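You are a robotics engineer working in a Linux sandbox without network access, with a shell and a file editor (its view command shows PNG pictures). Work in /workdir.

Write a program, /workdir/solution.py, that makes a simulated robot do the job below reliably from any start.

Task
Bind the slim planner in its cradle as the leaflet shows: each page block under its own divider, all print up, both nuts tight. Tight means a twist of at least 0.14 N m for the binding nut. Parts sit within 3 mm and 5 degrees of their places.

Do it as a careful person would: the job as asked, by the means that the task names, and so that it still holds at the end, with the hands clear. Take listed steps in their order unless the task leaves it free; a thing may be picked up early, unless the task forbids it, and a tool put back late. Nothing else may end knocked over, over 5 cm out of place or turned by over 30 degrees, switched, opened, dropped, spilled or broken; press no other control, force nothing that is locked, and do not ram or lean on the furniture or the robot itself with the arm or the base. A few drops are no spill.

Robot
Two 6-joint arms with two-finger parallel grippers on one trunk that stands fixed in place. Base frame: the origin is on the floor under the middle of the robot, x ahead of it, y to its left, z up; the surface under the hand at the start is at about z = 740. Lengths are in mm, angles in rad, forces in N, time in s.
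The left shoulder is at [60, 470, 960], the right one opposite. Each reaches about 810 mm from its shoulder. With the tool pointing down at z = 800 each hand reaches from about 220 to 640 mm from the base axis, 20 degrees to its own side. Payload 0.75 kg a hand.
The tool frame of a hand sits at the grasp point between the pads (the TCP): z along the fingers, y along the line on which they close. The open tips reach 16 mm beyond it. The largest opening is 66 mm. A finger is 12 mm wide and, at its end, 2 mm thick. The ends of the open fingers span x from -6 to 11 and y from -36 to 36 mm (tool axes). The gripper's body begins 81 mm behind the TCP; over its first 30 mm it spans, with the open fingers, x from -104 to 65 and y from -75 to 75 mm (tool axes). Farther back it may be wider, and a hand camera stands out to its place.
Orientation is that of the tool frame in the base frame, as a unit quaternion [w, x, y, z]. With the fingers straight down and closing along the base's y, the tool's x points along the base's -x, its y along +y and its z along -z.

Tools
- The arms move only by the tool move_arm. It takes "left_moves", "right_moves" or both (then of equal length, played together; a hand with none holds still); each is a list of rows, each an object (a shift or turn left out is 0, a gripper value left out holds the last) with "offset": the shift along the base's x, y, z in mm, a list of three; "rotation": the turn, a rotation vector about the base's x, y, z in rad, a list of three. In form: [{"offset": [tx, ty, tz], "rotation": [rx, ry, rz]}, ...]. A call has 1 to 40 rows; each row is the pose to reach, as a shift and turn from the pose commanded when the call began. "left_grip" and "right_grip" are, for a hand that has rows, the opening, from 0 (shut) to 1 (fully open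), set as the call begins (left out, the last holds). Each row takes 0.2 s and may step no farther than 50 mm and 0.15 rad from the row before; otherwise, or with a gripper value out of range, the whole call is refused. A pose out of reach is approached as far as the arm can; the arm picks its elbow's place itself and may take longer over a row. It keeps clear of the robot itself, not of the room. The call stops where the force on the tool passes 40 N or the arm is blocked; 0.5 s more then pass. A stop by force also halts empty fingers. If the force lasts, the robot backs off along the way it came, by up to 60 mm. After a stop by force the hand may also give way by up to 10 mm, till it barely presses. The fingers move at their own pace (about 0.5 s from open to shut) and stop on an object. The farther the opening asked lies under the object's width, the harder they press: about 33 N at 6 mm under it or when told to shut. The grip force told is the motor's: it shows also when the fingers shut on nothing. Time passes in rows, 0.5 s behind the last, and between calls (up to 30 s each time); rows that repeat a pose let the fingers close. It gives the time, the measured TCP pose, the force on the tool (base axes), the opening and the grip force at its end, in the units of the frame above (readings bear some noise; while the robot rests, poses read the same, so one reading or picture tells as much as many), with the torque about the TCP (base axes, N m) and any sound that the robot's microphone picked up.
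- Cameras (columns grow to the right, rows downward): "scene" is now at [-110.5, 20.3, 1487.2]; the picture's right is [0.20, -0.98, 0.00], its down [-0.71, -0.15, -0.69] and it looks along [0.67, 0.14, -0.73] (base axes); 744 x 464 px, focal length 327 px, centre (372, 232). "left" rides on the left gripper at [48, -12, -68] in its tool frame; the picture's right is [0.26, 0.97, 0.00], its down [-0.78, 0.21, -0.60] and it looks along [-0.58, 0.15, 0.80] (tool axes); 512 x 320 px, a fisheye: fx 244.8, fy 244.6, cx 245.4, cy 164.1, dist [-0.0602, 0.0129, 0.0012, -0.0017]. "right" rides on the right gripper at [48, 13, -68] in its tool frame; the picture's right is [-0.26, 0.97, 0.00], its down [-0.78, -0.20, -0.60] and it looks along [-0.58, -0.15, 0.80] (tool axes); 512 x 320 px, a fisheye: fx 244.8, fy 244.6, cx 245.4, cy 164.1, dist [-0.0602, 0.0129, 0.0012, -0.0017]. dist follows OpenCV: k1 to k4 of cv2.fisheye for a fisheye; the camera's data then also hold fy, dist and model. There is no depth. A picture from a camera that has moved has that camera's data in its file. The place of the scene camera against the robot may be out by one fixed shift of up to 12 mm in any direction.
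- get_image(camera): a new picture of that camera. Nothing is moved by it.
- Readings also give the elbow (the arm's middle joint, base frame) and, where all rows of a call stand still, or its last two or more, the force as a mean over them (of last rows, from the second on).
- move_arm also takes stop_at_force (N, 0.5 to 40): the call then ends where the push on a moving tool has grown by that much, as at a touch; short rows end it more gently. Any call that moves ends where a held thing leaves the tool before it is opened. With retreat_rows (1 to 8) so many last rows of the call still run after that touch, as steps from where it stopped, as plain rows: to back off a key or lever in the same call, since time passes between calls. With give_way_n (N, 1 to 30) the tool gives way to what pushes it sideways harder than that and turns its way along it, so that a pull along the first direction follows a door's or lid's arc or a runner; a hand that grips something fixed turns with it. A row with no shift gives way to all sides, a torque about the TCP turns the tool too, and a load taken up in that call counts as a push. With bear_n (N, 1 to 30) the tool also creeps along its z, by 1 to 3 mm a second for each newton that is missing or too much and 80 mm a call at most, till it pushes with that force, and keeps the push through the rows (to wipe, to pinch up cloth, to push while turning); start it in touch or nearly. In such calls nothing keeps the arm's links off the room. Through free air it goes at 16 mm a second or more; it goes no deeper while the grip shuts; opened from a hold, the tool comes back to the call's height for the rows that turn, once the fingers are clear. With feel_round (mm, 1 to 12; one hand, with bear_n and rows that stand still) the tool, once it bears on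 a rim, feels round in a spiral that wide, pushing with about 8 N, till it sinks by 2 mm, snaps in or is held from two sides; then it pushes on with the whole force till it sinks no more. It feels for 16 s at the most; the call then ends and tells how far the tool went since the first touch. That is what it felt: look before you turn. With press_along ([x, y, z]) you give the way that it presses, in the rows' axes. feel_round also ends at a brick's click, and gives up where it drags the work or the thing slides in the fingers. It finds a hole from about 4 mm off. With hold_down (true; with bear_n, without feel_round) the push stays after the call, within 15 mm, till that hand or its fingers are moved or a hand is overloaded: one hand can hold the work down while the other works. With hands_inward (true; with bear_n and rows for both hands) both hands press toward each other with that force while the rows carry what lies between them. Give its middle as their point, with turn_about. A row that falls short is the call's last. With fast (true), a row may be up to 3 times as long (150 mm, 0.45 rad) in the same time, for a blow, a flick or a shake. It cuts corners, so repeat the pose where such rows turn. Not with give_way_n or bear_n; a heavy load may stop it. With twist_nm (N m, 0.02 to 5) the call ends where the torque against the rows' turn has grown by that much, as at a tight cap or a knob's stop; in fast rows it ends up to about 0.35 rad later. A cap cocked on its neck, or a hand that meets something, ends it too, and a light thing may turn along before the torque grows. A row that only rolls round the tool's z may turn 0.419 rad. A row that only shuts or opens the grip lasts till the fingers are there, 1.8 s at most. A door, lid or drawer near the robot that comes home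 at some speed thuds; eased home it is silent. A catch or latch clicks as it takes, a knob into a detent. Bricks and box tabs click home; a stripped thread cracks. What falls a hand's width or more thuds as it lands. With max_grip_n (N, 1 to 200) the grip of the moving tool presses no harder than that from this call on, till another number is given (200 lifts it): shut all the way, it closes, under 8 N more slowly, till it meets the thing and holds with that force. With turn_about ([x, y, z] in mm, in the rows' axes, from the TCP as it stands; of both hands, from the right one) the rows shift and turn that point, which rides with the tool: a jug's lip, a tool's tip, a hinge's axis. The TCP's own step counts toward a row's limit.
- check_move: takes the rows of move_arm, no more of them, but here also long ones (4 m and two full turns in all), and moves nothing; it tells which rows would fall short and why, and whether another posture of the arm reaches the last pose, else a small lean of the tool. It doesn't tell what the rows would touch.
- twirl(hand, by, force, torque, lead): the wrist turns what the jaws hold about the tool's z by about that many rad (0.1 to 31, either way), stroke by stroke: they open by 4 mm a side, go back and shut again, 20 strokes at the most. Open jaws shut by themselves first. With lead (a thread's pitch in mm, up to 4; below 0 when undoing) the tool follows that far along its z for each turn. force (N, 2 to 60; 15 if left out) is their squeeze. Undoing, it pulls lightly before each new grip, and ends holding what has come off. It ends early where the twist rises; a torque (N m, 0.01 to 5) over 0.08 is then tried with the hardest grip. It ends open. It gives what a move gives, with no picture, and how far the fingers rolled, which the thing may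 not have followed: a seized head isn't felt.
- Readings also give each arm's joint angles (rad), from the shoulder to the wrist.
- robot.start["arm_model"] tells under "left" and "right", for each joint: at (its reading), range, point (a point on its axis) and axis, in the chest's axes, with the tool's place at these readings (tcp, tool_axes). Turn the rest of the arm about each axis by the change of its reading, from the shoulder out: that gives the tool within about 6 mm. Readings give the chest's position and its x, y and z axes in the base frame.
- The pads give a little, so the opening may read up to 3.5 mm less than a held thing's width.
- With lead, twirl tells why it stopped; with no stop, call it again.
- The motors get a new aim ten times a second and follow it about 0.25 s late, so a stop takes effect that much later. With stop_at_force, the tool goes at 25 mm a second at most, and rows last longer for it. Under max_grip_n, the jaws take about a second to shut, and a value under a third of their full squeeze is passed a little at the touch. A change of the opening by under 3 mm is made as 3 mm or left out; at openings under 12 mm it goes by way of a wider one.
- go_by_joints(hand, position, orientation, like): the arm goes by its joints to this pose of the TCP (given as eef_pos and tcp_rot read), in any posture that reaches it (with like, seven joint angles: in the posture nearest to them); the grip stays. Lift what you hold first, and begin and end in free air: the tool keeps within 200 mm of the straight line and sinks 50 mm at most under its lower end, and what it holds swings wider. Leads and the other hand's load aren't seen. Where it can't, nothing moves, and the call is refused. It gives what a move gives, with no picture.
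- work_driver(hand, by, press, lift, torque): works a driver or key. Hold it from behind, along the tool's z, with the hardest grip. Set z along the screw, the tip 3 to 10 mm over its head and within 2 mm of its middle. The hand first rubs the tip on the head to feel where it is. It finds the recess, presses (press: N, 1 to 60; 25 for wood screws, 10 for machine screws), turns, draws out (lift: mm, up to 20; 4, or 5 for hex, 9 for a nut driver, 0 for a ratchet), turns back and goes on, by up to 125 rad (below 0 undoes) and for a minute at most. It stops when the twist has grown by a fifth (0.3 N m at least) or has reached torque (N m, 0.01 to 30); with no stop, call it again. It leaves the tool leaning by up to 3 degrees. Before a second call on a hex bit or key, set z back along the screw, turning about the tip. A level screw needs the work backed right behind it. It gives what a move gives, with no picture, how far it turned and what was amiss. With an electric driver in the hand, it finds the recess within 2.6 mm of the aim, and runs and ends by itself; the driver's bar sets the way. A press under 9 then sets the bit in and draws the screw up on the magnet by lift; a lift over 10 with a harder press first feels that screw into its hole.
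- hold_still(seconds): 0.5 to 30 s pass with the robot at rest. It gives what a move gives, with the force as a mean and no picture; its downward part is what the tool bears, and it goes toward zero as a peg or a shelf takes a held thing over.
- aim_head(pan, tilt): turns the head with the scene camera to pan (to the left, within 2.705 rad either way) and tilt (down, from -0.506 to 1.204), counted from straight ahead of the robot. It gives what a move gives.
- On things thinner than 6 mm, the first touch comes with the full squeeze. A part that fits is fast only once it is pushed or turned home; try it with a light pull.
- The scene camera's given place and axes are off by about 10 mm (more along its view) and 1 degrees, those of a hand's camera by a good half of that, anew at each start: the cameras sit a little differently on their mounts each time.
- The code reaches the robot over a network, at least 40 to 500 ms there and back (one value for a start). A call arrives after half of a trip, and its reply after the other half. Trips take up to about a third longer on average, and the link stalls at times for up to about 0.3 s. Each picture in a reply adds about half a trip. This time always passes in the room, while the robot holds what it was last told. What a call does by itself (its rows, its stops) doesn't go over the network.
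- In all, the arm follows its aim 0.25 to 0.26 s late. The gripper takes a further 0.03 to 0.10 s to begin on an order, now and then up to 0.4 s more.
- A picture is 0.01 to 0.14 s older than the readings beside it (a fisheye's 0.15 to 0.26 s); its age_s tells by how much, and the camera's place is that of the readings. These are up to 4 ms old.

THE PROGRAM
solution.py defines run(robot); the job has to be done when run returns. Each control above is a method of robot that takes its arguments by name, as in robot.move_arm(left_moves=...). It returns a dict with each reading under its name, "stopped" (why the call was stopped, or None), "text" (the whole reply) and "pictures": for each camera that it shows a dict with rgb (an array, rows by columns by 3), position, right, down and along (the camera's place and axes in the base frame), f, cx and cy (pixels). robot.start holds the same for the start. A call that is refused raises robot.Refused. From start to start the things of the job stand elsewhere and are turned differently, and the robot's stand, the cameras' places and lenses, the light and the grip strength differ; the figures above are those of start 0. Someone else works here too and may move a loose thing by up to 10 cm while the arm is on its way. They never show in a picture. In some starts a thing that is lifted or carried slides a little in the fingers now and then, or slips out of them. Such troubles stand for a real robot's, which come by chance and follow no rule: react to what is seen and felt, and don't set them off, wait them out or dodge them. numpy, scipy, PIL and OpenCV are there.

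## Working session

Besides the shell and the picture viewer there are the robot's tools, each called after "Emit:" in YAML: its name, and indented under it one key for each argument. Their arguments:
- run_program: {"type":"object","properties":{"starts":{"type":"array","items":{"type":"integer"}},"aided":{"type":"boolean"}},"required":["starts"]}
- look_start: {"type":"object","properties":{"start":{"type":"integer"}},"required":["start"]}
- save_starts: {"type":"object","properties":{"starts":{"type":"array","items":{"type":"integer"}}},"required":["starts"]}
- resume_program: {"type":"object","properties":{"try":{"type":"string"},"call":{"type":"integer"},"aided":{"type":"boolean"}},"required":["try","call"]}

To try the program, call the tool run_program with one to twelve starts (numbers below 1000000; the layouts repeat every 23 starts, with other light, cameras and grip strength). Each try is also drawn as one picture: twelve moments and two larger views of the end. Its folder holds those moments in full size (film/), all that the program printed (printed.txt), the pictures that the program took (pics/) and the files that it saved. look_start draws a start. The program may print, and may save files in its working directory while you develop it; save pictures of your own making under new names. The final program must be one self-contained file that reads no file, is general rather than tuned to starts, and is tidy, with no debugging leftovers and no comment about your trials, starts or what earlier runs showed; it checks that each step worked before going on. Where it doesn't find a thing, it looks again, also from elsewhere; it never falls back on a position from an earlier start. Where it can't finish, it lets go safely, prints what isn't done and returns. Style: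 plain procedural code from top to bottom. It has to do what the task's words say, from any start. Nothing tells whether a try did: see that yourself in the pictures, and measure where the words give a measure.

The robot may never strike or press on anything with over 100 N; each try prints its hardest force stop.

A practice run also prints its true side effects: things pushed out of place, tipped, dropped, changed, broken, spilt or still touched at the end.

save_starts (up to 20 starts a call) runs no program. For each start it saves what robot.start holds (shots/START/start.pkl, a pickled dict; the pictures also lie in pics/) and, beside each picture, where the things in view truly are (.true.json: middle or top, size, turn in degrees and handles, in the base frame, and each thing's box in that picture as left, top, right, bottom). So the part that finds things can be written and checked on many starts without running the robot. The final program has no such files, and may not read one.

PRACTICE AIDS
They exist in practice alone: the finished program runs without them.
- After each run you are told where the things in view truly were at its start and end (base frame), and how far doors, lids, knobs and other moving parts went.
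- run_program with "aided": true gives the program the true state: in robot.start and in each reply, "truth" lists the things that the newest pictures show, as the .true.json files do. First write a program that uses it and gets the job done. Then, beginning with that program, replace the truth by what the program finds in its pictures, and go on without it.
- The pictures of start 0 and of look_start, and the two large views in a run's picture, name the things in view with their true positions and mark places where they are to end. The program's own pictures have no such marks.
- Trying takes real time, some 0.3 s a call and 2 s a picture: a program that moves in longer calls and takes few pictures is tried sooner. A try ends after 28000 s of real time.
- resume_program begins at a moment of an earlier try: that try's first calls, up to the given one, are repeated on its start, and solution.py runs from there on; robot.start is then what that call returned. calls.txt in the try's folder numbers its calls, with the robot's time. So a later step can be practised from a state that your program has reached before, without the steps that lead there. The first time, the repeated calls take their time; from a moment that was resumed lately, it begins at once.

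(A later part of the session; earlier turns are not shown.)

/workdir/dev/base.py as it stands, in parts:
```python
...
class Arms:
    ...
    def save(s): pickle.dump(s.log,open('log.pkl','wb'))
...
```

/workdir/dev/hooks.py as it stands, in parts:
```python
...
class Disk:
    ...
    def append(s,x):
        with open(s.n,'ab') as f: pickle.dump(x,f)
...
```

Emit:
run_program:
  starts: [110,111,112,113,114,115,116,117,118,119,120,121]

```text
start 110: the program ran to its end; ended at 2077 s after 1269 calls; force stops 0; side effects: none; picture: runs/054_start110/film.png
truly, at the start (base frame, mm): page block middle [480.0, -207.0, 760.0], turned -90.0 degrees; tab divider middle [480.0, 299.0, 758.0], turned -90.0 degrees; page block middle [622.0, 270.0, 760.0], turned 0.0 degrees; tab divider middle [480.0, -121.0, 758.0], turned -90.0 degrees; page block middle [480.0, 213.0, 760.0], turned -90.0 degrees; tab divider middle [480.0, -301.0, 758.0], turned -90.0 degrees; page block middle [622.0, 80.0, 760.0], turned 0.0 degrees; tab divider middle [480.0, 119.0, 758.0], turned -90.0 degrees; planner front cover middle [625.0, -110.0, 758.0], turned 0.0 degrees; binding nut middle [665.0, -245.0, 754.0], turned 103.0 degrees; binding nut middle [501.0, -374.0, 754.0], turned -111.0 degrees; planner back cover middle [485.0, 0.0, 788.0], turned -90.0 degrees; binding board middle [525.0, 0.0, 753.0], turned -90.0 degrees
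truly, at the end (base frame, mm): page block middle [487.0, 0.0, 769.0], turned -90.0 degrees; tab divider middle [487.0, -4.0, 774.0], turned -90.0 degrees; page block middle [487.0, 0.0, 778.0], turned -90.0 degrees; tab divider middle [487.0, -3.0, 783.0], turned -90.0 degrees; page block middle [487.0, 1.0, 787.0], turned -90.0 degrees; tab divider middle [487.0, -3.0, 792.0], turned -90.0 degrees; page block middle [486.0, 1.0, 796.0], turned -90.0 degrees; tab divider middle [487.0, -3.0, 801.0], turned -90.0 degrees; planner front cover middle [486.0, -3.0, 803.0], turned -90.0 degrees; binding nut middle [537.0, 18.0, 810.0], turned 107.0 degrees; binding nut middle [437.0, 18.0, 810.0], turned -23.0 degrees; caddy middle [335.0, -730.0, 757.0], turned -90.0 degrees; burnisher middle [185.0, -690.0, 752.0], turned -86.0 degrees
Trying again: the left arm did not get through: stopped in row 21 (left hand): the held thing left the tool; the commanded pose is now the measured one.
Trying again: the right arm did not get through: stopped in row 5 (right hand): the held thing left the tool; the commanded pose is now the measured one.
The planner is bound.

start 111: the program ran to its end; ended at 1808 s after 1178 calls; force stops 0; side effects: none; picture: runs/054_start111/film.png
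truly, at the start (base frame, mm): page block middle [480.0, -206.0, 760.0], turned -90.0 degrees; tab divider middle [480.0, 300.0, 758.0], turned -90.0 degrees; page block middle [621.0, 270.0, 760.0], turned 0.0 degrees; tab divider middle [480.0, -120.0, 758.0], turned -90.0 degrees; page block middle [480.0, 214.0, 760.0], turned -90.0 degrees; tab divider middle [480.0, -300.0, 758.0], turned -90.0 degrees; page block middle [621.0, 80.0, 760.0], turned 0.0 degrees; tab divider middle [480.0, 120.0, 758.0], turned -90.0 degrees; planner front cover middle [625.0, -110.0, 758.0], turned 0.0 degrees; binding nut middle [659.0, -318.0, 754.0], turned 86.0 degrees; binding nut middle [562.0, -392.0, 749.0], turned 4.0 degrees; planner back cover middle [485.0, 0.0, 788.0], turned -90.0 degrees; binding board middle [525.0, 0.0, 753.0], turned -90.0 degrees
truly, at the end (base frame, mm): page block middle [486.0, 3.0, 769.0], turned -91.0 degrees; tab divider middle [486.0, -1.0, 774.0], turned -91.0 degrees; page block middle [486.0, 3.0, 778.0], turned -91.0 degrees; tab divider middle [485.0, -1.0, 783.0], turned -90.0 degrees; page block middle [485.0, 3.0, 787.0], turned -90.0 degrees; tab divider middle [487.0, -1.0, 792.0], turned -90.0 degrees; page block middle [487.0, 3.0, 796.0], turned -90.0 degrees; planner front cover middle [485.0, 0.0, 803.0], turned -90.0 degrees; binding nut middle [536.0, 20.0, 810.0], turned 70.0 degrees; binding nut middle [436.0, 20.0, 810.0], turned 37.0 degrees; caddy middle [335.0, -730.0, 757.0], turned -90.0 degrees; burnisher middle [185.0, -690.0, 752.0], turned -86.0 degrees
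The planner is bound.

start 112: the program ran to its end; ended at 1757 s after 1116 calls; force stops 0; side effects: none; picture: runs/054_start112/film.png
truly, at the start (base frame, mm): page block middle [480.0, -207.0, 760.0], turned -90.0 degrees; tab divider middle [480.0, 299.0, 758.0], turned -90.0 degrees; page block middle [622.0, 270.0, 760.0], turned 0.0 degrees; tab divider middle [480.0, -121.0, 758.0], turned -90.0 degrees; page block middle [480.0, 213.0, 760.0], turned -90.0 degrees; tab divider middle [480.0, -301.0, 758.0], turned -90.0 degrees; page block middle [622.0, 80.0, 760.0], turned 0.0 degrees; tab divider middle [480.0, 119.0, 758.0], turned -90.0 degrees; planner front cover middle [625.0, -110.0, 758.0], turned 0.0 degrees; binding nut middle [648.0, -363.0, 754.0], turned 171.0 degrees; binding nut middle [481.0, -360.0, 754.0], turned -73.0 degrees; planner back cover middle [485.0, 0.0, 788.0], turned -90.0 degrees; binding board middle [525.0, 0.0, 753.0], turned -90.0 degrees; planner leaflet middle [807.0, 44.0, 873.0], turned -88.0 degrees
truly, at the end (base frame, mm): page block middle [485.0, 4.0, 769.0], turned -91.0 degrees; tab divider middle [484.0, 0.0, 774.0], turned -91.0 degrees; page block middle [484.0, 4.0, 778.0], turned -91.0 degrees; tab divider middle [485.0, 0.0, 783.0], turned -91.0 degrees; page block middle [484.0, 4.0, 787.0], turned -91.0 degrees; tab divider middle [485.0, 0.0, 792.0], turned -91.0 degrees; page block middle [484.0, 4.0, 796.0], turned -91.0 degrees; tab divider middle [484.0, 0.0, 801.0], turned -90.0 degrees; planner front cover middle [484.0, 1.0, 803.0], turned -90.0 degrees; binding nut middle [435.0, 21.0, 810.0], turned 178.0 degrees; binding nut middle [535.0, 20.0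, 810.0], turned 135.0 degrees; caddy middle [335.0, -730.0, 757.0], turned -90.0 degrees; burnisher middle [185.0, -690.0, 752.0], turned -86.0 degrees
The planner is bound.

start 113: the program ran to its end; ended at 1912 s after 1213 calls; force stops 0; side effects: none; picture: runs/054_start113/film.png
truly, at the start (base frame, mm): page block middle [480.0, -207.0, 760.0], turned -90.0 degrees; tab divider middle [480.0, 299.0, 758.0], turned -90.0 degrees; page block middle [622.0, 270.0, 760.0], turned 0.0 degrees; tab divider middle [480.0, -121.0, 758.0], turned -90.0 degrees; page block middle [480.0, 213.0, 760.0], turned -90.0 degrees; tab divider middle [480.0, -301.0, 758.0], turned -90.0 degrees; page block middle [622.0, 80.0, 760.0], turned 0.0 degrees; tab divider middle [480.0, 119.0, 758.0], turned -90.0 degrees; planner front cover middle [625.0, -110.0, 758.0], turned 0.0 degrees; binding nut middle [647.0, -231.0, 754.0], turned 171.0 degrees; binding nut middle [608.0, -350.0, 754.0], turned 176.0 degrees; planner back cover middle [485.0, 0.0, 788.0], turned -90.0 degrees; binding board middle [525.0, 0.0, 753.0], turned -90.0 degrees
truly, at the end (base frame, mm): page block middle [489.0, -2.0, 769.0], turned -90.0 degrees; tab divider middle [489.0, -6.0, 774.0], turned -90.0 degrees; page block middle [489.0, -2.0, 778.0], turned -90.0 degrees; tab divider middle [489.0, -5.0, 783.0], turned -91.0 degrees; page block middle [489.0, -1.0, 787.0], turned -91.0 degrees; tab divider middle [489.0, -5.0, 792.0], turned -90.0 degrees; page block middle [488.0, -1.0, 796.0], turned -90.0 degrees; planner front cover middle [489.0, -5.0, 803.0], turned -90.0 degrees; binding nut middle [439.0, 16.0, 810.0], turned 156.0 degrees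; binding nut middle [539.0, 16.0, 810.0], turned 139.0 degrees; caddy middle [335.0, -730.0, 757.0], turned -90.0 degrees; burnisher middle [185.0, -690.0, 752.0], turned -86.0 degrees
The planner is bound.

start 114: the program ran to its end; ended at 1975 s after 1139 calls; force stops 0; side effects: none; picture: runs/054_start114/film.png
truly, at the start (base frame, mm): page block middle [480.0, -207.0, 760.0], turned -90.0 degrees; tab divider middle [480.0, 299.0, 758.0], turned -90.0 degrees; page block middle [622.0, 270.0, 760.0], turned 0.0 degrees; tab divider middle [480.0, -121.0, 758.0], turned -90.0 degrees; page block middle [480.0, 213.0, 760.0], turned -90.0 degrees; tab divider middle [480.0, -301.0, 758.0], turned -90.0 degrees; page block middle [622.0, 80.0, 760.0], turned 0.0 degrees; tab divider middle [480.0, 119.0, 758.0], turned -90.0 degrees; planner front cover middle [625.0, -110.0, 758.0], turned 0.0 degrees; binding nut middle [658.0, -371.0, 754.0], turned -22.0 degrees; binding nut middle [540.0, -373.0, 754.0], turned -160.0 degrees; planner back cover middle [485.0, 0.0, 788.0], turned -90.0 degrees; binding board middle [525.0, 0.0, 753.0], turned -90.0 degrees
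truly, at the end (base frame, mm): page block middle [488.0, 1.0, 769.0], turned -91.0 degrees; tab divider middle [487.0, -3.0, 774.0], turned -91.0 degrees; page block middle [487.0, 1.0, 778.0], turned -91.0 degrees; tab divider middle [487.0, -2.0, 783.0], turned -91.0 degrees; page block middle [487.0, 1.0, 787.0], turned -91.0 degrees; tab divider middle [487.0, -2.0, 792.0], turned -91.0 degrees; page block middle [487.0, 2.0, 796.0], turned -91.0 degrees; tab divider middle [488.0, -2.0, 801.0], turned -90.0 degrees; planner front cover middle [487.0, -2.0, 803.0], turned -90.0 degrees; binding nut middle [537.0, 19.0, 810.0], turned -60.0 degrees; binding nut middle [437.0, 19.0, 810.0], turned -111.0 degrees; caddy middle [335.0, -730.0, 757.0], turned -90.0 degrees; burnisher middle [185.0, -690.0, 752.0], turned -86.0 degrees
The planner is bound.

start 115: the program ran to its end; ended at 2235 s after 1649 calls; force stops 0; side effects: none; picture: runs/054_start115/film.png
truly, at the start (base frame, mm): page block middle [480.0, -207.0, 760.0], turned -90.0 degrees; tab divider middle [480.0, 299.0, 758.0], turned -90.0 degrees; page block middle [622.0, 270.0, 760.0], turned 0.0 degrees; tab divider middle [480.0, -121.0, 758.0], turned -90.0 degrees; page block middle [480.0, 213.0, 760.0], turned -90.0 degrees; tab divider middle [480.0, -301.0, 758.0], turned -90.0 degrees; page block middle [622.0, 80.0, 760.0], turned 0.0 degrees; tab divider middle [480.0, 119.0, 758.0], turned -90.0 degrees; planner front cover middle [625.0, -110.0, 758.0], turned 0.0 degrees; binding nut middle [674.0, -305.0, 754.0], turned 144.0 degrees; binding nut middle [579.0, -237.0, 754.0], turned -172.0 degrees; planner back cover middle [485.0, 0.0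, 788.0], turned -90.0 degrees; binding board middle [525.0, 0.0, 753.0], turned -90.0 degrees
truly, at the end (base frame, mm): page block middle [494.0, -29.0, 772.0], turned -115.0 degrees; tab divider middle [492.0, -33.0, 776.0], turned -115.0 degrees; page block middle [494.0, -29.0, 781.0], turned -115.0 degrees; tab divider middle [492.0, -32.0, 785.0], turned -115.0 degrees; page block middle [494.0, -29.0, 790.0], turned -115.0 degrees; tab divider middle [491.0, -32.0, 794.0], turned -115.0 degrees; page block middle [493.0, -28.0, 799.0], turned -115.0 degrees; tab divider middle [491.0, -33.0, 803.0], turned -114.0 degrees; planner front cover middle [491.0, -32.0, 805.0], turned -114.0 degrees; binding nut middle [454.0, 8.0, 815.0], turned 149.0 degrees; binding nut middle [545.0, -34.0, 813.0], turned 171.0 degrees; caddy middle [335.0, -730.0, 757.0], turned -90.0 degrees; burnisher middle [185.0, -690.0, 752.0], turned -86.0 degrees; planner back cover middle [491.0, -32.0, 791.0], turned -115.0 degrees
Trying again: a nut binds before it is down on the cover.
Trying again: a post is not to be seen.
Trying again: a nut binds before it is down on the cover.
Trying again: the left arm did not get through: stopped in row 4 (left hand): the held thing left the tool; the commanded pose is now the measured one.
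Trying again: a post is not to be seen.
Trying again: a post is not to be seen.
Trying again: a post is not to be seen.
Trying again: a post is not to be seen.
Trying again: a post is not to be seen.
Trying again: a post is not to be seen.
Trying again: a post is not to be seen.
Trying again: a post is not to be seen.
Trying again: a post is not to be seen.
Trying again: a post is not to be seen.
Trying again: a post is not to be seen.
Trying again: a post is not to be seen.
Trying again: a nut could not be put on its post.
Trying again: the fingers missed the nut.
Trying again: a post is not to be seen.
Trying again: a post is not to be seen.
Trying again: a post is not to be seen.
Trying again: a post is not to be seen.
Trying again: a post is not to be seen.
Trying again: a post is not to be seen.
Trying again: a post is not to be seen.
Trying again: a post is not to be seen.
Trying again: a post is not to be seen.
Trying again: a post is not to be seen.
Trying again: a post is not to be seen.
Trying again: a post is not to be seen.
Stopped: a nut could not be put on its post. Not done: tightening the nuts.

start 116: the program ran to its end; ended at 2244 s after 1395 calls; force stops 0; side effects: none; picture: runs/054_start116/film.png
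truly, at the start (base frame, mm): page block middle [480.0, -207.0, 760.0], turned -90.0 degrees; tab divider middle [480.0, 299.0, 758.0], turned -90.0 degrees; page block middle [622.0, 270.0, 760.0], turned 0.0 degrees; tab divider middle [480.0, -121.0, 758.0], turned -90.0 degrees; page block middle [480.0, 213.0, 760.0], turned -90.0 degrees; tab divider middle [480.0, -301.0, 758.0], turned -90.0 degrees; page block middle [622.0, 80.0, 760.0], turned 0.0 degrees; tab divider middle [480.0, 119.0, 758.0], turned -90.0 degrees; planner front cover middle [625.0, -110.0, 758.0], turned 0.0 degrees; binding nut middle [690.0, -309.0, 745.0], turned 85.0 degrees; binding nut middle [519.0, -358.0, 754.0], turned 116.0 degrees; planner back cover middle [485.0, 0.0, 788.0], turned -90.0 degrees; binding board middle [525.0, 0.0, 753.0], turned -90.0 degrees
truly, at the end (base frame, mm): page block middle [486.0, 3.0, 769.0], turned -90.0 degrees; tab divider middle [485.0, -1.0, 774.0], turned -90.0 degrees; page block middle [486.0, 3.0, 778.0], turned -90.0 degrees; tab divider middle [485.0, -1.0, 783.0], turned -90.0 degrees; page block middle [485.0, 3.0, 787.0], turned -90.0 degrees; tab divider middle [486.0, -1.0, 792.0], turned -90.0 degrees; page block middle [486.0, 3.0, 796.0], turned -90.0 degrees; tab divider middle [486.0, -1.0, 801.0], turned -90.0 degrees; planner front cover middle [485.0, 0.0, 803.0], turned -90.0 degrees; binding nut middle [436.0, 21.0, 810.0], turned 84.0 degrees; binding nut middle [536.0, 20.0, 810.0], turned -83.0 degrees; caddy middle [335.0, -730.0, 757.0], turned -90.0 degrees; burnisher middle [185.0, -690.0, 752.0], turned -86.0 degrees
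Trying again: the right arm did not get through: stopped in row 5 (right hand): the held thing left the tool; the commanded pose is now the measured one.
Trying again: the blue block has slid in the fingers.
Trying again: the right arm did not get through: stopped in row 5 (right hand): the held thing left the tool; the commanded pose is now the measured one.
The planner is bound.

start 117: the program ran to its end; ended at 1839 s after 1182 calls; force stops 0; side effects: none; picture: runs/054_start117/film.png
truly, at the start (base frame, mm): page block middle [480.0, -207.0, 760.0], turned -90.0 degrees; tab divider middle [480.0, 299.0, 758.0], turned -90.0 degrees; page block middle [622.0, 270.0, 760.0], turned 0.0 degrees; tab divider middle [480.0, -121.0, 758.0], turned -90.0 degrees; page block middle [480.0, 213.0, 760.0], turned -90.0 degrees; tab divider middle [480.0, -301.0, 758.0], turned -90.0 degrees; page block middle [622.0, 80.0, 760.0], turned 0.0 degrees; tab divider middle [480.0, 119.0, 758.0], turned -90.0 degrees; planner front cover middle [625.0, -110.0, 758.0], turned 0.0 degrees; binding nut middle [648.0, -253.0, 754.0], turned 8.0 degrees; binding nut middle [646.0, -388.0, 750.0], turned -145.0 degrees; caddy middle [335.0, -730.0, 757.0], turned -90.0 degrees; burnisher middle [185.0, -690.0, 752.0], turned -86.0 degrees; planner back cover middle [485.0, 0.0, 788.0], turned -90.0 degrees; binding board middle [525.0, 0.0, 753.0], turned -90.0 degrees
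truly, at the end (base frame, mm): page block middle [518.0, 2.0, 768.0], turned -88.0 degrees; tab divider middle [517.0, -2.0, 772.0], turned -88.0 degrees; page block middle [516.0, 2.0, 777.0], turned -88.0 degrees; tab divider middle [515.0, -2.0, 781.0], turned -88.0 degrees; page block middle [515.0, 2.0, 785.0], turned -88.0 degrees; tab divider middle [514.0, -2.0, 790.0], turned -88.0 degrees; page block middle [513.0, 1.0, 794.0], turned -88.0 degrees; tab divider middle [514.0, -3.0, 798.0], turned -88.0 degrees; planner front cover middle [513.0, -2.0, 801.0], turned -88.0 degrees; binding nut middle [560.0, 20.0, 821.0], turned -8.0 degrees; binding nut middle [646.0, -390.0, 750.0], turned -145.0 degrees; caddy middle [335.0, -730.0, 757.0], turned -90.0 degrees; burnisher middle [185.0, -690.0, 752.0], turned -86.0 degrees
Trying again: a place is out of the reach of the right arm.
While letting go: the right arm did not get through: stopped in row 3 (right hand): the held thing left the tool; the commanded pose is now the measured one.
Trying again: a post is not to be seen.
Trying again: a post is not to be seen.
Trying again: a post is not to be seen.
Trying again: a post is not to be seen.
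Trying again: a post is not to be seen.
Trying again: a post is not to be seen.
Trying again: a post is not to be seen.
Trying again: a post is not to be seen.
Trying again: a post is not to be seen.
Trying again: a post is not to be seen.
Trying again: a post is not to be seen.
Stopped: a nut could not be put on its post. Not done: putting the nuts on, tightening the nuts.

start 118: the program ran to its end; ended at 1901 s after 1098 calls; force stops 0; side effects: none; picture: runs/054_start118/film.png
truly, at the start (base frame, mm): page block middle [480.0, -207.0, 760.0], turned -90.0 degrees; tab divider middle [480.0, 299.0, 758.0], turned -90.0 degrees; page block middle [622.0, 270.0, 760.0], turned 0.0 degrees; tab divider middle [480.0, -121.0, 758.0], turned -90.0 degrees; page block middle [480.0, 213.0, 760.0], turned -90.0 degrees; tab divider middle [480.0, -301.0, 758.0], turned -90.0 degrees; page block middle [622.0, 80.0, 760.0], turned 0.0 degrees; tab divider middle [480.0, 119.0, 758.0], turned -90.0 degrees; planner front cover middle [625.0, -110.0, 758.0], turned 0.0 degrees; binding nut middle [628.0, -333.0, 754.0], turned 126.0 degrees; binding nut middle [525.0, -389.0, 749.0], turned 142.0 degrees; planner back cover middle [485.0, 0.0, 788.0], turned -90.0 degrees; binding board middle [525.0, 0.0, 753.0], turned -90.0 degrees
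truly, at the end (base frame, mm): page block middle [485.0, 4.0, 769.0], turned -91.0 degrees; tab divider middle [485.0, -1.0, 774.0], turned -90.0 degrees; page block middle [485.0, 3.0, 778.0], turned -90.0 degrees; tab divider middle [485.0, 0.0, 783.0], turned -91.0 degrees; page block middle [485.0, 4.0, 787.0], turned -90.0 degrees; tab divider middle [485.0, 0.0, 792.0], turned -90.0 degrees; page block middle [485.0, 4.0, 796.0], turned -90.0 degrees; tab divider middle [485.0, 0.0, 801.0], turned -90.0 degrees; planner front cover middle [485.0, 0.0, 803.0], turned -90.0 degrees; binding nut middle [535.0, 21.0, 810.0], turned 142.0 degrees; binding nut middle [435.0, 21.0, 810.0], turned -137.0 degrees; caddy middle [335.0, -730.0, 757.0], turned -90.0 degrees; burnisher middle [185.0, -690.0, 752.0], turned -86.0 degrees
The planner is bound.

start 119: the program ran to its end; ended at 1971 s after 1100 calls; force stops 0; side effects: none; picture: runs/054_start119/film.png
truly, at the start (base frame, mm): page block middle [480.0, -206.0, 760.0], turned -90.0 degrees; tab divider middle [480.0, 300.0, 758.0], turned -90.0 degrees; page block middle [621.0, 270.0, 760.0], turned 0.0 degrees; tab divider middle [480.0, -120.0, 758.0], turned -90.0 degrees; page block middle [480.0, 214.0, 760.0], turned -90.0 degrees; tab divider middle [480.0, -300.0, 758.0], turned -90.0 degrees; page block middle [621.0, 80.0, 760.0], turned 0.0 degrees; tab divider middle [480.0, 120.0, 758.0], turned -90.0 degrees; planner front cover middle [625.0, -110.0, 758.0], turned 0.0 degrees; binding nut middle [685.0, -305.0, 745.0], turned -14.0 degrees; binding nut middle [645.0, -360.0, 754.0], turned 16.0 degrees; planner back cover middle [485.0, 0.0, 788.0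], turned -90.0 degrees; binding board middle [525.0, 0.0, 753.0], turned -90.0 degrees; planner leaflet middle [789.0, -11.0, 873.0], turned -90.0 degrees
truly, at the end (base frame, mm): page block middle [486.0, 3.0, 769.0], turned -91.0 degrees; tab divider middle [486.0, -1.0, 774.0], turned -91.0 degrees; page block middle [486.0, 3.0, 778.0], turned -91.0 degrees; tab divider middle [486.0, -1.0, 783.0], turned -91.0 degrees; page block middle [486.0, 3.0, 787.0], turned -91.0 degrees; tab divider middle [486.0, -1.0, 792.0], turned -91.0 degrees; page block middle [485.0, 3.0, 796.0], turned -91.0 degrees; planner front cover middle [486.0, -1.0, 803.0], turned -90.0 degrees; binding nut middle [536.0, 20.0, 810.0], turned -41.0 degrees; binding nut middle [436.0, 21.0, 810.0], turned 23.0 degrees; caddy middle [335.0, -730.0, 757.0], turned -90.0 degrees; burnisher middle [185.0, -690.0, 752.0], turned -86.0 degrees
The planner is bound.

start 120: the program ran to its end; ended at 1115 s after 690 calls; force stops 0; side effects: none; picture: runs/054_start120/film.png
truly, at the start (base frame, mm): page block middle [480.0, -207.0, 760.0], turned -90.0 degrees; tab divider middle [480.0, 299.0, 758.0], turned -90.0 degrees; page block middle [622.0, 270.0, 760.0], turned 0.0 degrees; tab divider middle [480.0, -121.0, 758.0], turned -90.0 degrees; page block middle [480.0, 213.0, 760.0], turned -90.0 degrees; tab divider middle [480.0, -301.0, 758.0], turned -90.0 degrees; page block middle [622.0, 80.0, 760.0], turned 0.0 degrees; tab divider middle [480.0, 119.0, 758.0], turned -90.0 degrees; planner front cover middle [625.0, -110.0, 758.0], turned 0.0 degrees; binding nut middle [668.0, -295.0, 754.0], turned -22.0 degrees; binding nut middle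 [593.0, -393.0, 745.0], turned 144.0 degrees; planner back cover middle [485.0, 0.0, 788.0], turned -90.0 degrees; binding board middle [525.0, 0.0, 753.0], turned -90.0 degrees
truly, at the end (base frame, mm): page block middle [485.0, 3.0, 769.0], turned -90.0 degrees; tab divider middle [485.0, -1.0, 774.0], turned -90.0 degrees; page block middle [485.0, 3.0, 778.0], turned -90.0 degrees; tab divider middle [485.0, 0.0, 783.0], turned -90.0 degrees; page block middle [484.0, 4.0, 787.0], turned -90.0 degrees; tab divider middle [485.0, 0.0, 792.0], turned -90.0 degrees; page block middle [325.0, 274.0, 749.0], turned -138.0 degrees; tab divider middle [480.0, 119.0, 758.0], turned -90.0 degrees; planner front cover middle [625.0, -110.0, 758.0], turned 0.0 degrees; binding nut middle [668.0, -295.0, 754.0], turned -22.0 degrees; binding nut middle [593.0, -393.0, 745.0], turned 144.0 degrees; caddy middle [335.0, -730.0, 757.0], turned -90.0 degrees; burnisher middle [185.0, -690.0, 752.0], turned -86.0 degrees
Trying again: the left arm did not get through: stopped in row 21 (left hand): the held thing left the tool; the commanded pose is now the measured one.
Trying again: the left arm did not get through: out of reach.
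While letting go: the robot refused a move (it found no way there; nothing moved).
While letting go: the robot refused a move (it found no way there; nothing moved).
Trying again: the left arm did not get through: out of reach.
While letting go: the robot refused a move (it found no way there; nothing moved).
While letting go: the robot refused a move (it found no way there; nothing moved).
While letting go: the robot refused a move (it found no way there; nothing moved).
Trying again: the left arm did not get through: out of reach.
While letting go: a place is out of the reach of the left arm.
While letting go: a place is out of the reach of the left arm.
While letting go: a place is out of the reach of the left arm.
Trying again: a place is out of the reach of the left arm.
Trying again: a place is out of the reach of the left arm.
Trying again: a place is out of the reach of the left arm.
Trying again: a place is out of the reach of the left arm.
Trying again: a place is out of the reach of the left arm.
Trying again: a place is out of the reach of the left arm.
Trying again: a place is out of the reach of the left arm.
Trying again: a place is out of the reach of the left arm.
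Stopped: the blue block could not be put on the posts. Not done: blue block, blue divider, front cover, putting the nuts on, tightening the nuts.

start 121: the program ran to its end; ended at 1954 s after 1134 calls; force stops 0; side effects: none; picture: runs/054_start121/film.png
truly, at the start (base frame, mm): page block middle [480.0, -207.0, 760.0], turned -90.0 degrees; tab divider middle [480.0, 299.0, 758.0], turned -90.0 degrees; page block middle [622.0, 270.0, 760.0], turned 0.0 degrees; tab divider middle [480.0, -121.0, 758.0], turned -90.0 degrees; page block middle [480.0, 213.0, 760.0], turned -90.0 degrees; tab divider middle [480.0, -301.0, 758.0], turned -90.0 degrees; page block middle [622.0, 80.0, 760.0], turned 0.0 degrees; tab divider middle [480.0, 119.0, 758.0], turned -90.0 degrees; planner front cover middle [625.0, -110.0, 758.0], turned 0.0 degrees; binding nut middle [653.0, -390.0, 749.0], turned 95.0 degrees; binding nut middle [494.0, -394.0, 749.0], turned 5.0 degrees; planner back cover middle [485.0, 0.0, 788.0], turned -90.0 degrees; binding board middle [525.0, 0.0, 753.0], turned -90.0 degrees
truly, at the end (base frame, mm): page block middle [487.0, 3.0, 769.0], turned -91.0 degrees; tab divider middle [487.0, -1.0, 774.0], turned -91.0 degrees; page block middle [487.0, 4.0, 778.0], turned -90.0 degrees; tab divider middle [487.0, 0.0, 783.0], turned -90.0 degrees; page block middle [487.0, 4.0, 787.0], turned -90.0 degrees; tab divider middle [487.0, 0.0, 792.0], turned -90.0 degrees; page block middle [486.0, 4.0, 796.0], turned -90.0 degrees; tab divider middle [487.0, 0.0, 801.0], turned -90.0 degrees; planner front cover middle [486.0, 0.0, 803.0], turned -90.0 degrees; binding nut middle [536.0, 20.0, 810.0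], turned 154.0 degrees; binding nut middle [436.0, 21.0, 810.0], turned 58.0 degrees; caddy middle [335.0, -730.0, 757.0], turned -90.0 degrees; burnisher middle [185.0, -690.0, 752.0], turned -86.0 degrees
The planner is bound.
```

```bash
cd /workdir; ls runs/054_start115; ls runs/054_start115/pics | wc -l; head -3 runs/054_start115/calls.txt | cut -c1-300; tail -60 runs/054_start120/calls.txt | cut -c1-260; cat dev/sheet.py
```

```text
calls.txt
film
film.png
pics
printed.txt
solution.py
600
1 1.6 s go_by_joints
2 3.3 s go_by_joints
3 4.5 s aim_head
626 1010.1 s go_by_joints
627 1011.1 s go_by_joints
628 1012.6 s move_arm
629 1013.7 s go_by_joints
630 1015.1 s move_arm
631 1020.2 s move_arm
632 1025.3 s move_arm
633 1028.2 s move_arm
634 1029.7 s move_arm
635 1031.0 s hold_still
636 1031.4 s get_image
637 1033.1 s move_arm
638 1034.5 s hold_still
639 1034.8 s get_image
640 1036.5 s move_arm
641 1038.1 s hold_still
642 1038.5 s get_image
643 1040.7 s move_arm
644 1045.8 s move_arm
645 1050.8 s move_arm
646 1053.7 s move_arm
647 1055.2 s move_arm
648 1056.3 s go_by_joints
649 1057.7 s move_arm
650 1058.8 s go_by_joints
651 1060.8 s move_arm
652 1061.8 s go_by_joints
653 1063.3 s move_arm
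654 1064.4 s go_by_joints
655 1066.2 s move_arm
656 1067.2 s go_by_joints
657 1068.7 s move_arm
658 1069.7 s go_by_joints
659 1071.6 s move_arm
660 1072.7 s go_by_joints
661 1074.2 s move_arm
662 1075.3 s go_by_joints
663 1077.0 s move_arm
664 1078.1 s go_by_joints
665 1079.5 s move_arm
666 1080.7 s go_by_joints
667 1082.6 s move_arm
668 1083.7 s go_by_joints
669 1085.1 s move_arm
670 1086.2 s go_by_joints
671 1088.1 s move_arm
672 1089.2 s go_by_joints
673 1090.6 s move_arm
674 1091.7 s go_by_joints
675 1093.5 s move_arm
676 1094.6 s go_by_joints
677 1096.1 s move_arm
678 1097.2 s go_by_joints
679 1098.6 s move_arm
680 1099.7 s go_by_joints
681 1104.8 s move_arm
682 1109.8 s move_arm
683 1111.9 s move_arm
684 1113.3 s move_arm
685 1114.4 s go_by_joints
import sys,numpy as np,cv2
from PIL import Image
run=sys.argv[1]; names=sys.argv[2:]
import glob
ims=[]
for n in names:
    f=glob.glob(f'/workdir/runs/{run}/pics/{int(n):03d}_*.png')[0]
    im=cv2.resize(np.array(Image.open(f).convert('RGB')),(512,320)); cv2.putText(im,f.split('/')[-1],(4,14),0,.5,(255,255,0)); ims.append(im)
while len(ims)%3: ims.append(ims[0]*0)
Image.fromarray(np.vstack([np.hstack(ims[i:i+3]) for i in range(0,len(ims),3)])).save('/workdir/m.png')
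```

View /workdir/runs/054_start115/film.png

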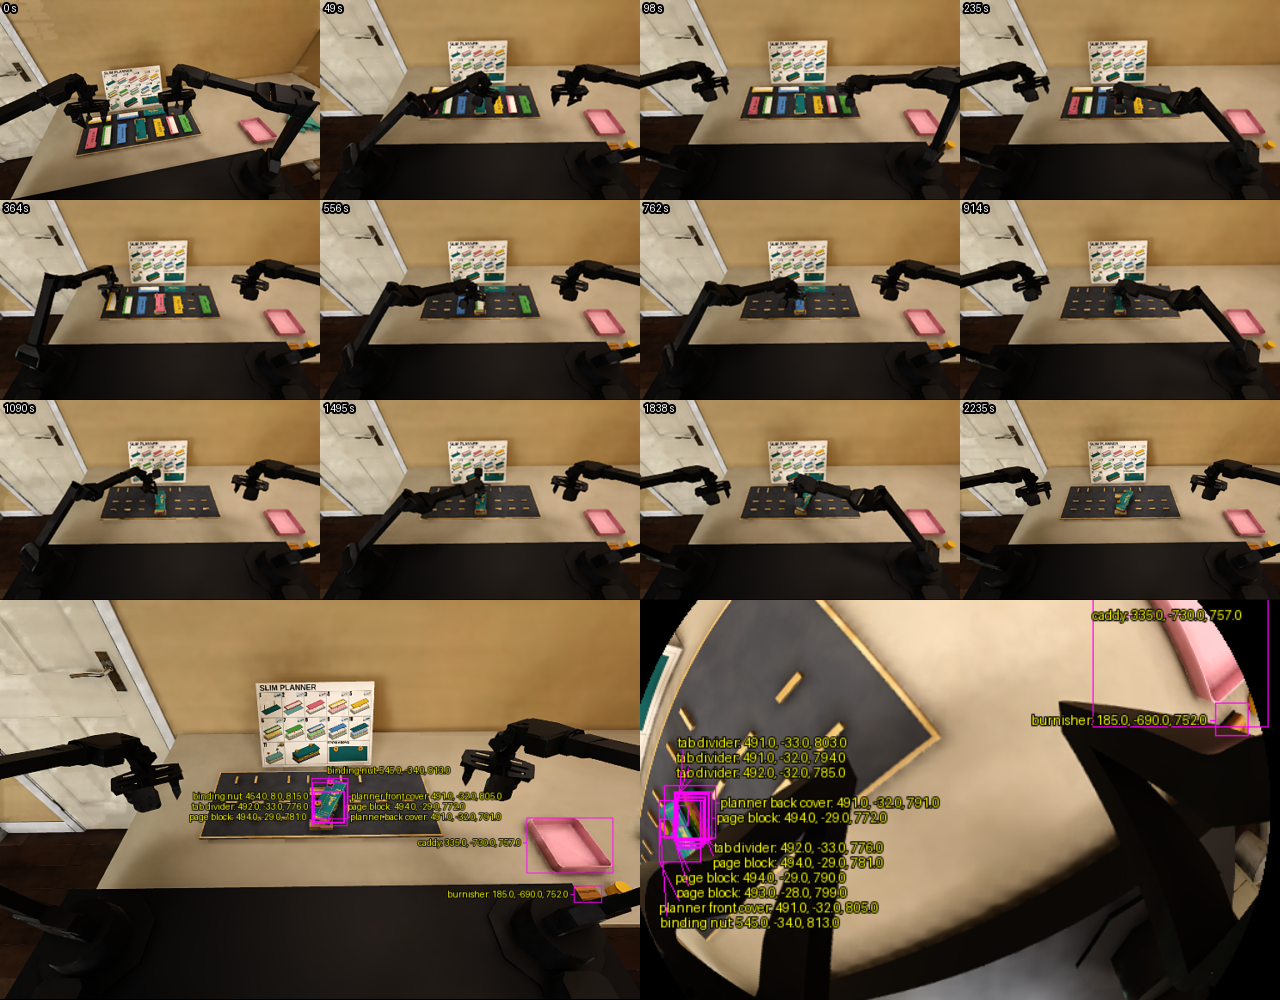

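```bash
cd /workdir && ls runs/054_start115/pics | grep png | tail -150 | tr '\n' ' '; echo; cat runs/054_start115/pics/200_*.json | head -c 900; echo; grep -n go_by runs/054_start115/calls.txt | head -20 | tr '\n' ' '; echo; grep -n go_by runs/054_start117/calls.txt | head -12 | tr '\n' ' '; echo;  grep -n go_by runs/054_start120/calls.txt | head -12 | tr '\n' ' '
```

```text
1615_right.png 1618_right.png 1621_right.png 1627_right.png 162_right.png 1630_right.png 1641_right.png 1644_right.png 1647_right.png 1653_right.png 1656_right.png 1666_right.png 1669_right.png 1672_right.png 1678_right.png 1681_right.png 168_right.png 1691_right.png 1694_right.png 1697_right.png 1703_right.png 1706_right.png 173_right.png 188_right.png 192_right.png 195_right.png 198_right.png 204_right.png 217_left.png 220_left.png 227_left.png 232_left.png 244_left.png 247_left.png 250_left.png 254_left.png 259_left.png 275_left.png 279_left.png 285_left.png 291_left.png 301_left.png 308_left.png 315_left.png 321_left.png 327_left.png 330_left.png 333_left.png 337_left.png 340_left.png 343_left.png 347_left.png 351_left.png 365_right.png 368_right.png 375_right.png 380_right.png 389_right.png 392_right.png 395_right.png 400_right.png 414_left.png 418_left.png 423_left.png 429_left.png 435_left.png 438_left.png 441_left.png 446_left.png 460_right.png 463_right.png 469_right.png 474_right.png 487_right.png 490_right.png 495_right.png 510_left.png 513_left.png 529_left.png 534_left.png 545_left.png 549_left.png 555_left.png 560_left.png 565_left.png 568_left.png 573_left.png 586_left.png 589_left.png 594_left.png 599_left.png 602_left.png 605_left.png 609_left.png 624_right.png 628_right.png 633_right.png 641_right.png 650_right.png 653_right.png 660_right.png 665_right.png 669_right.png 672_right.png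 677_right.png 689_right.png 693_scene.png 698_right.png 702_right.png 706_right.png 711_right.png 716_right.png 729_right.png 733_right.png 738_right.png 744_right.png 748_scene.png 753_right.png 759_right.png 765_right.png 770_right.png 775_right.png 782_right.png 785_right.png 791_right.png 798_left.png 801_left.png 814_left.png 831_left.png 837_left.png 844_left.png 850_left.png 856_left.png 863_left.png 869_left.png 875_left.png 884_left.png 891_left.png 897_left.png 922_left.png 935_left.png 947_right.png 951_right.png 954_right.png 960_right.png 963_right.png 973_right.png 980_left.png 983_left.png 996_left.png 

1:1 1.6 s go_by_joints 2:2 3.3 s go_by_joints 880:880 1328.2 s go_by_joints 882:882 1330.3 s go_by_joints 906:906 1362.0 s go_by_joints 909:909 1365.4 s go_by_joints 961:961 1451.8 s go_by_joints 963:963 1453.9 s go_by_joints 998:998 1512.9 s go_by_joints 1000:1000 1515.0 s go_by_joints 1023:1023 1543.5 s go_by_joints 1026:1026 1546.8 s go_by_joints 1048:1048 1570.0 s go_by_joints 1051:1051 1573.4 s go_by_joints 1073:1073 1596.7 s go_by_joints 1076:1076 1600.1 s go_by_joints 1098:1098 1623.2 s go_by_joints 1101:1101 1626.6 s go_by_joints 1123:1123 1649.7 s go_by_joints 1126:1126 1653.1 s go_by_joints 
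1:1 1.9 s go_by_joints 2:2 4.2 s go_by_joints 900:900 1448.0 s go_by_joints 903:903 1452.8 s go_by_joints 924:924 1480.8 s go_by_joints 926:926 1483.4 s go_by_joints 949:949 1515.1 s go_by_joints 952:952 1519.3 s go_by_joints 974:974 1549.5 s go_by_joints 976:976 1552.2 s go_by_joints 999:999 1583.9 s go_by_joints 1002:1002 1588.1 s go_by_joints 
1:1 2.0 s go_by_joints 2:2 4.0 s go_by_joints 485:485 775.9 s go_by_joints 487:487 778.6 s go_by_joints 509:509 827.8 s go_by_joints 511:511 830.3 s go_by_joints 517:517 840.2 s go_by_joints 621:621 994.4 s go_by_joints 626:626 1010.1 s go_by_joints 627:627 1011.1 s go_by_joints 629:629 1013.7 s go_by_joints 648:648 1056.3 s go_by_joints cat: 'runs/054_start115/pics/200_*.json': No such file or directory
```

```bash
cd /workdir && cat > dev/cs.py <<'E'
import sys,numpy as np,cv2,glob,os
from PIL import Image
run=sys.argv[1]; a,b=int(sys.argv[2]),int(sys.argv[3]); crop=len(sys.argv)>4
fs=sorted(glob.glob(f'/workdir/runs/{run}/pics/*.png'),key=lambda f:int(os.path.basename(f).split('_')[0]))
fs=[f for f in fs if a<=int(os.path.basename(f).split('_')[0])<=b]
ims=[]
for f in fs:
    im=np.array(Image.open(f).convert('RGB'))
    im=cv2.resize(im[110:290,110:380],(360,240),interpolation=cv2.INTER_CUBIC) if crop and 'scene' not in f else cv2.resize(im,(360,240),interpolation=cv2.INTER_AREA)
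    cv2.putText(im,os.path.basename(f)[:-4],(4,14),0,.5,(255,255,0)); ims.append(im)
while len(ims)%5: ims.append(ims[0]*0)
Image.fromarray(np.vstack([np.hstack(ims[i:i+5]) for i in range(0,len(ims),5)])).save('/workdir/m.png')
E
python3 dev/cs.py 054_start115 760 1030; cat runs/054_start115/pics/814_left.json | tr -d ' \n' | head -c 700
```

```text
{"position":[448.3,-5.5,878.2],"right":[-0.2713,0.9445,-0.1853],"down":[0.2647,0.2583,0.9291],"along":[0.9254,0.2031,-0.3201],"f":244.8,"cx":245.4,"cy":164.1,"fy":244.6,"dist":[-0.0602,0.0129,0.0012,-0.0017],"model":"fisheye","age_s":0.225}
```

View /workdir/m.png

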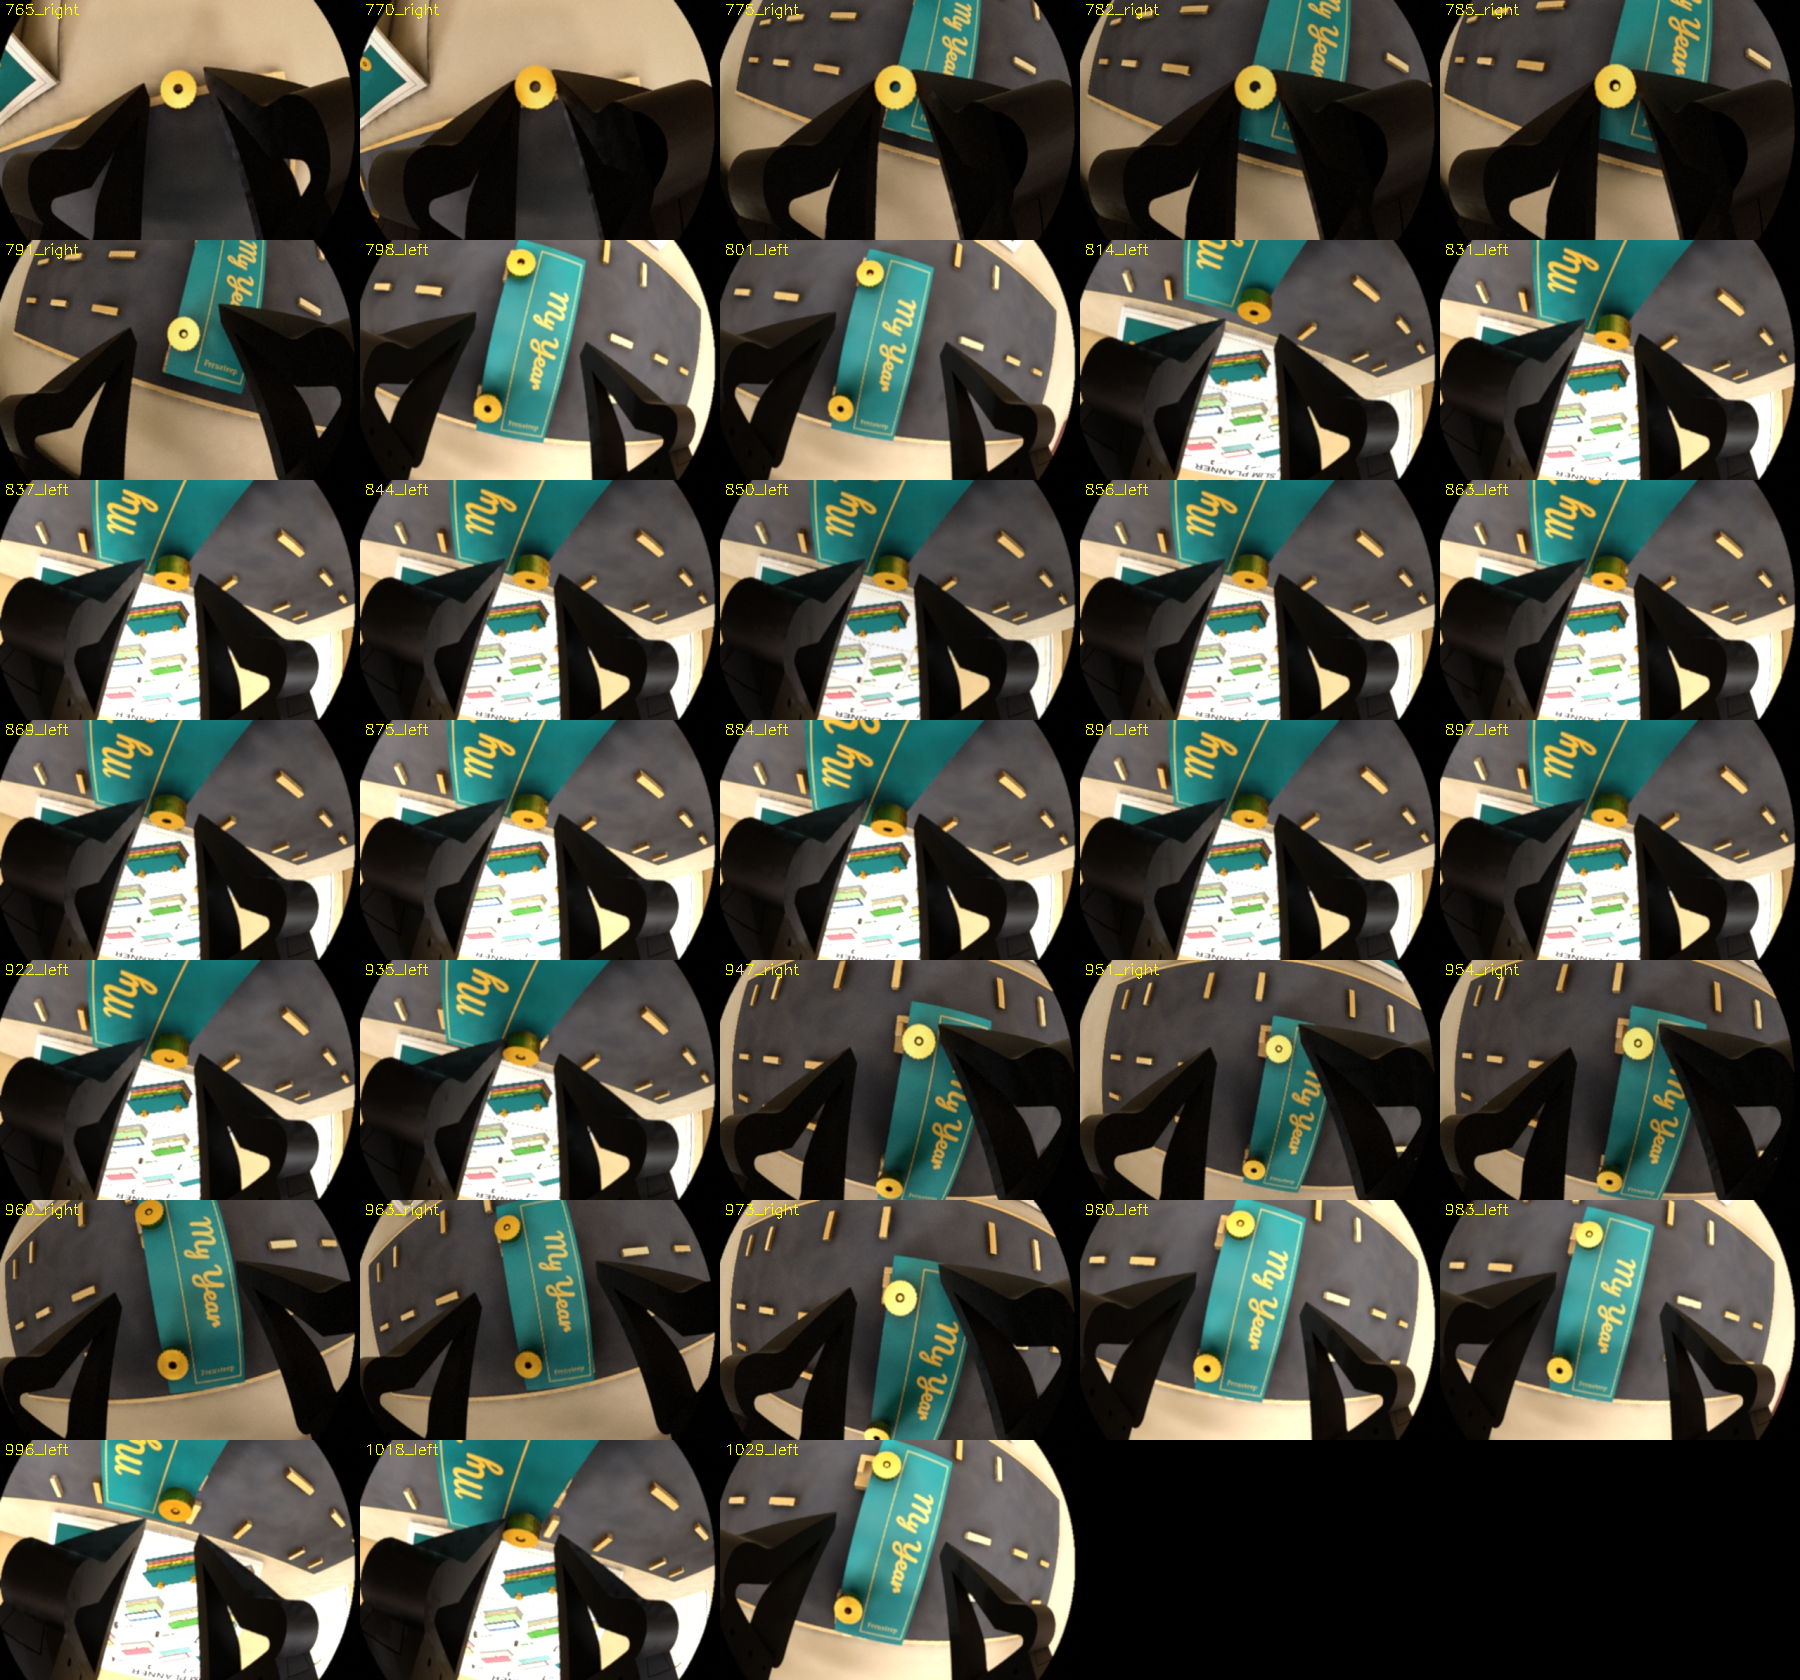

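```bash
cd /workdir && sed -n 875,905p runs/054_start117/calls.txt | tr '\n' ';'; python3 dev/cs.py 054_start117 870 975
```

```text
875 1415.2 s move_arm;876 1416.5 s move_arm;877 1417.9 s move_arm;878 1419.2 s move_arm;879 1420.5 s move_arm;880 1421.9 s move_arm;881 1423.2 s move_arm;882 1424.7 s move_arm;883 1426.0 s move_arm;884 1427.3 s move_arm;885 1428.7 s move_arm;886 1430.0 s move_arm;887 1431.3 s move_arm;888 1432.7 s move_arm;889 1434.0 s move_arm;890 1435.4 s hold_still;891 1435.9 s get_image;892 1437.5 s move_arm;893 1439.0 s hold_still;894 1439.4 s get_image;895 1441.1 s move_arm;896 1442.7 s move_arm;897 1444.1 s hold_still;898 1444.5 s get_image;899 1446.8 s move_arm;900 1448.0 s go_by_joints;901 1450.1 s move_arm;902 1451.7 s move_arm;903 1452.8 s go_by_joints;904 1454.4 s move_arm;905 1455.9 s move_arm;
```

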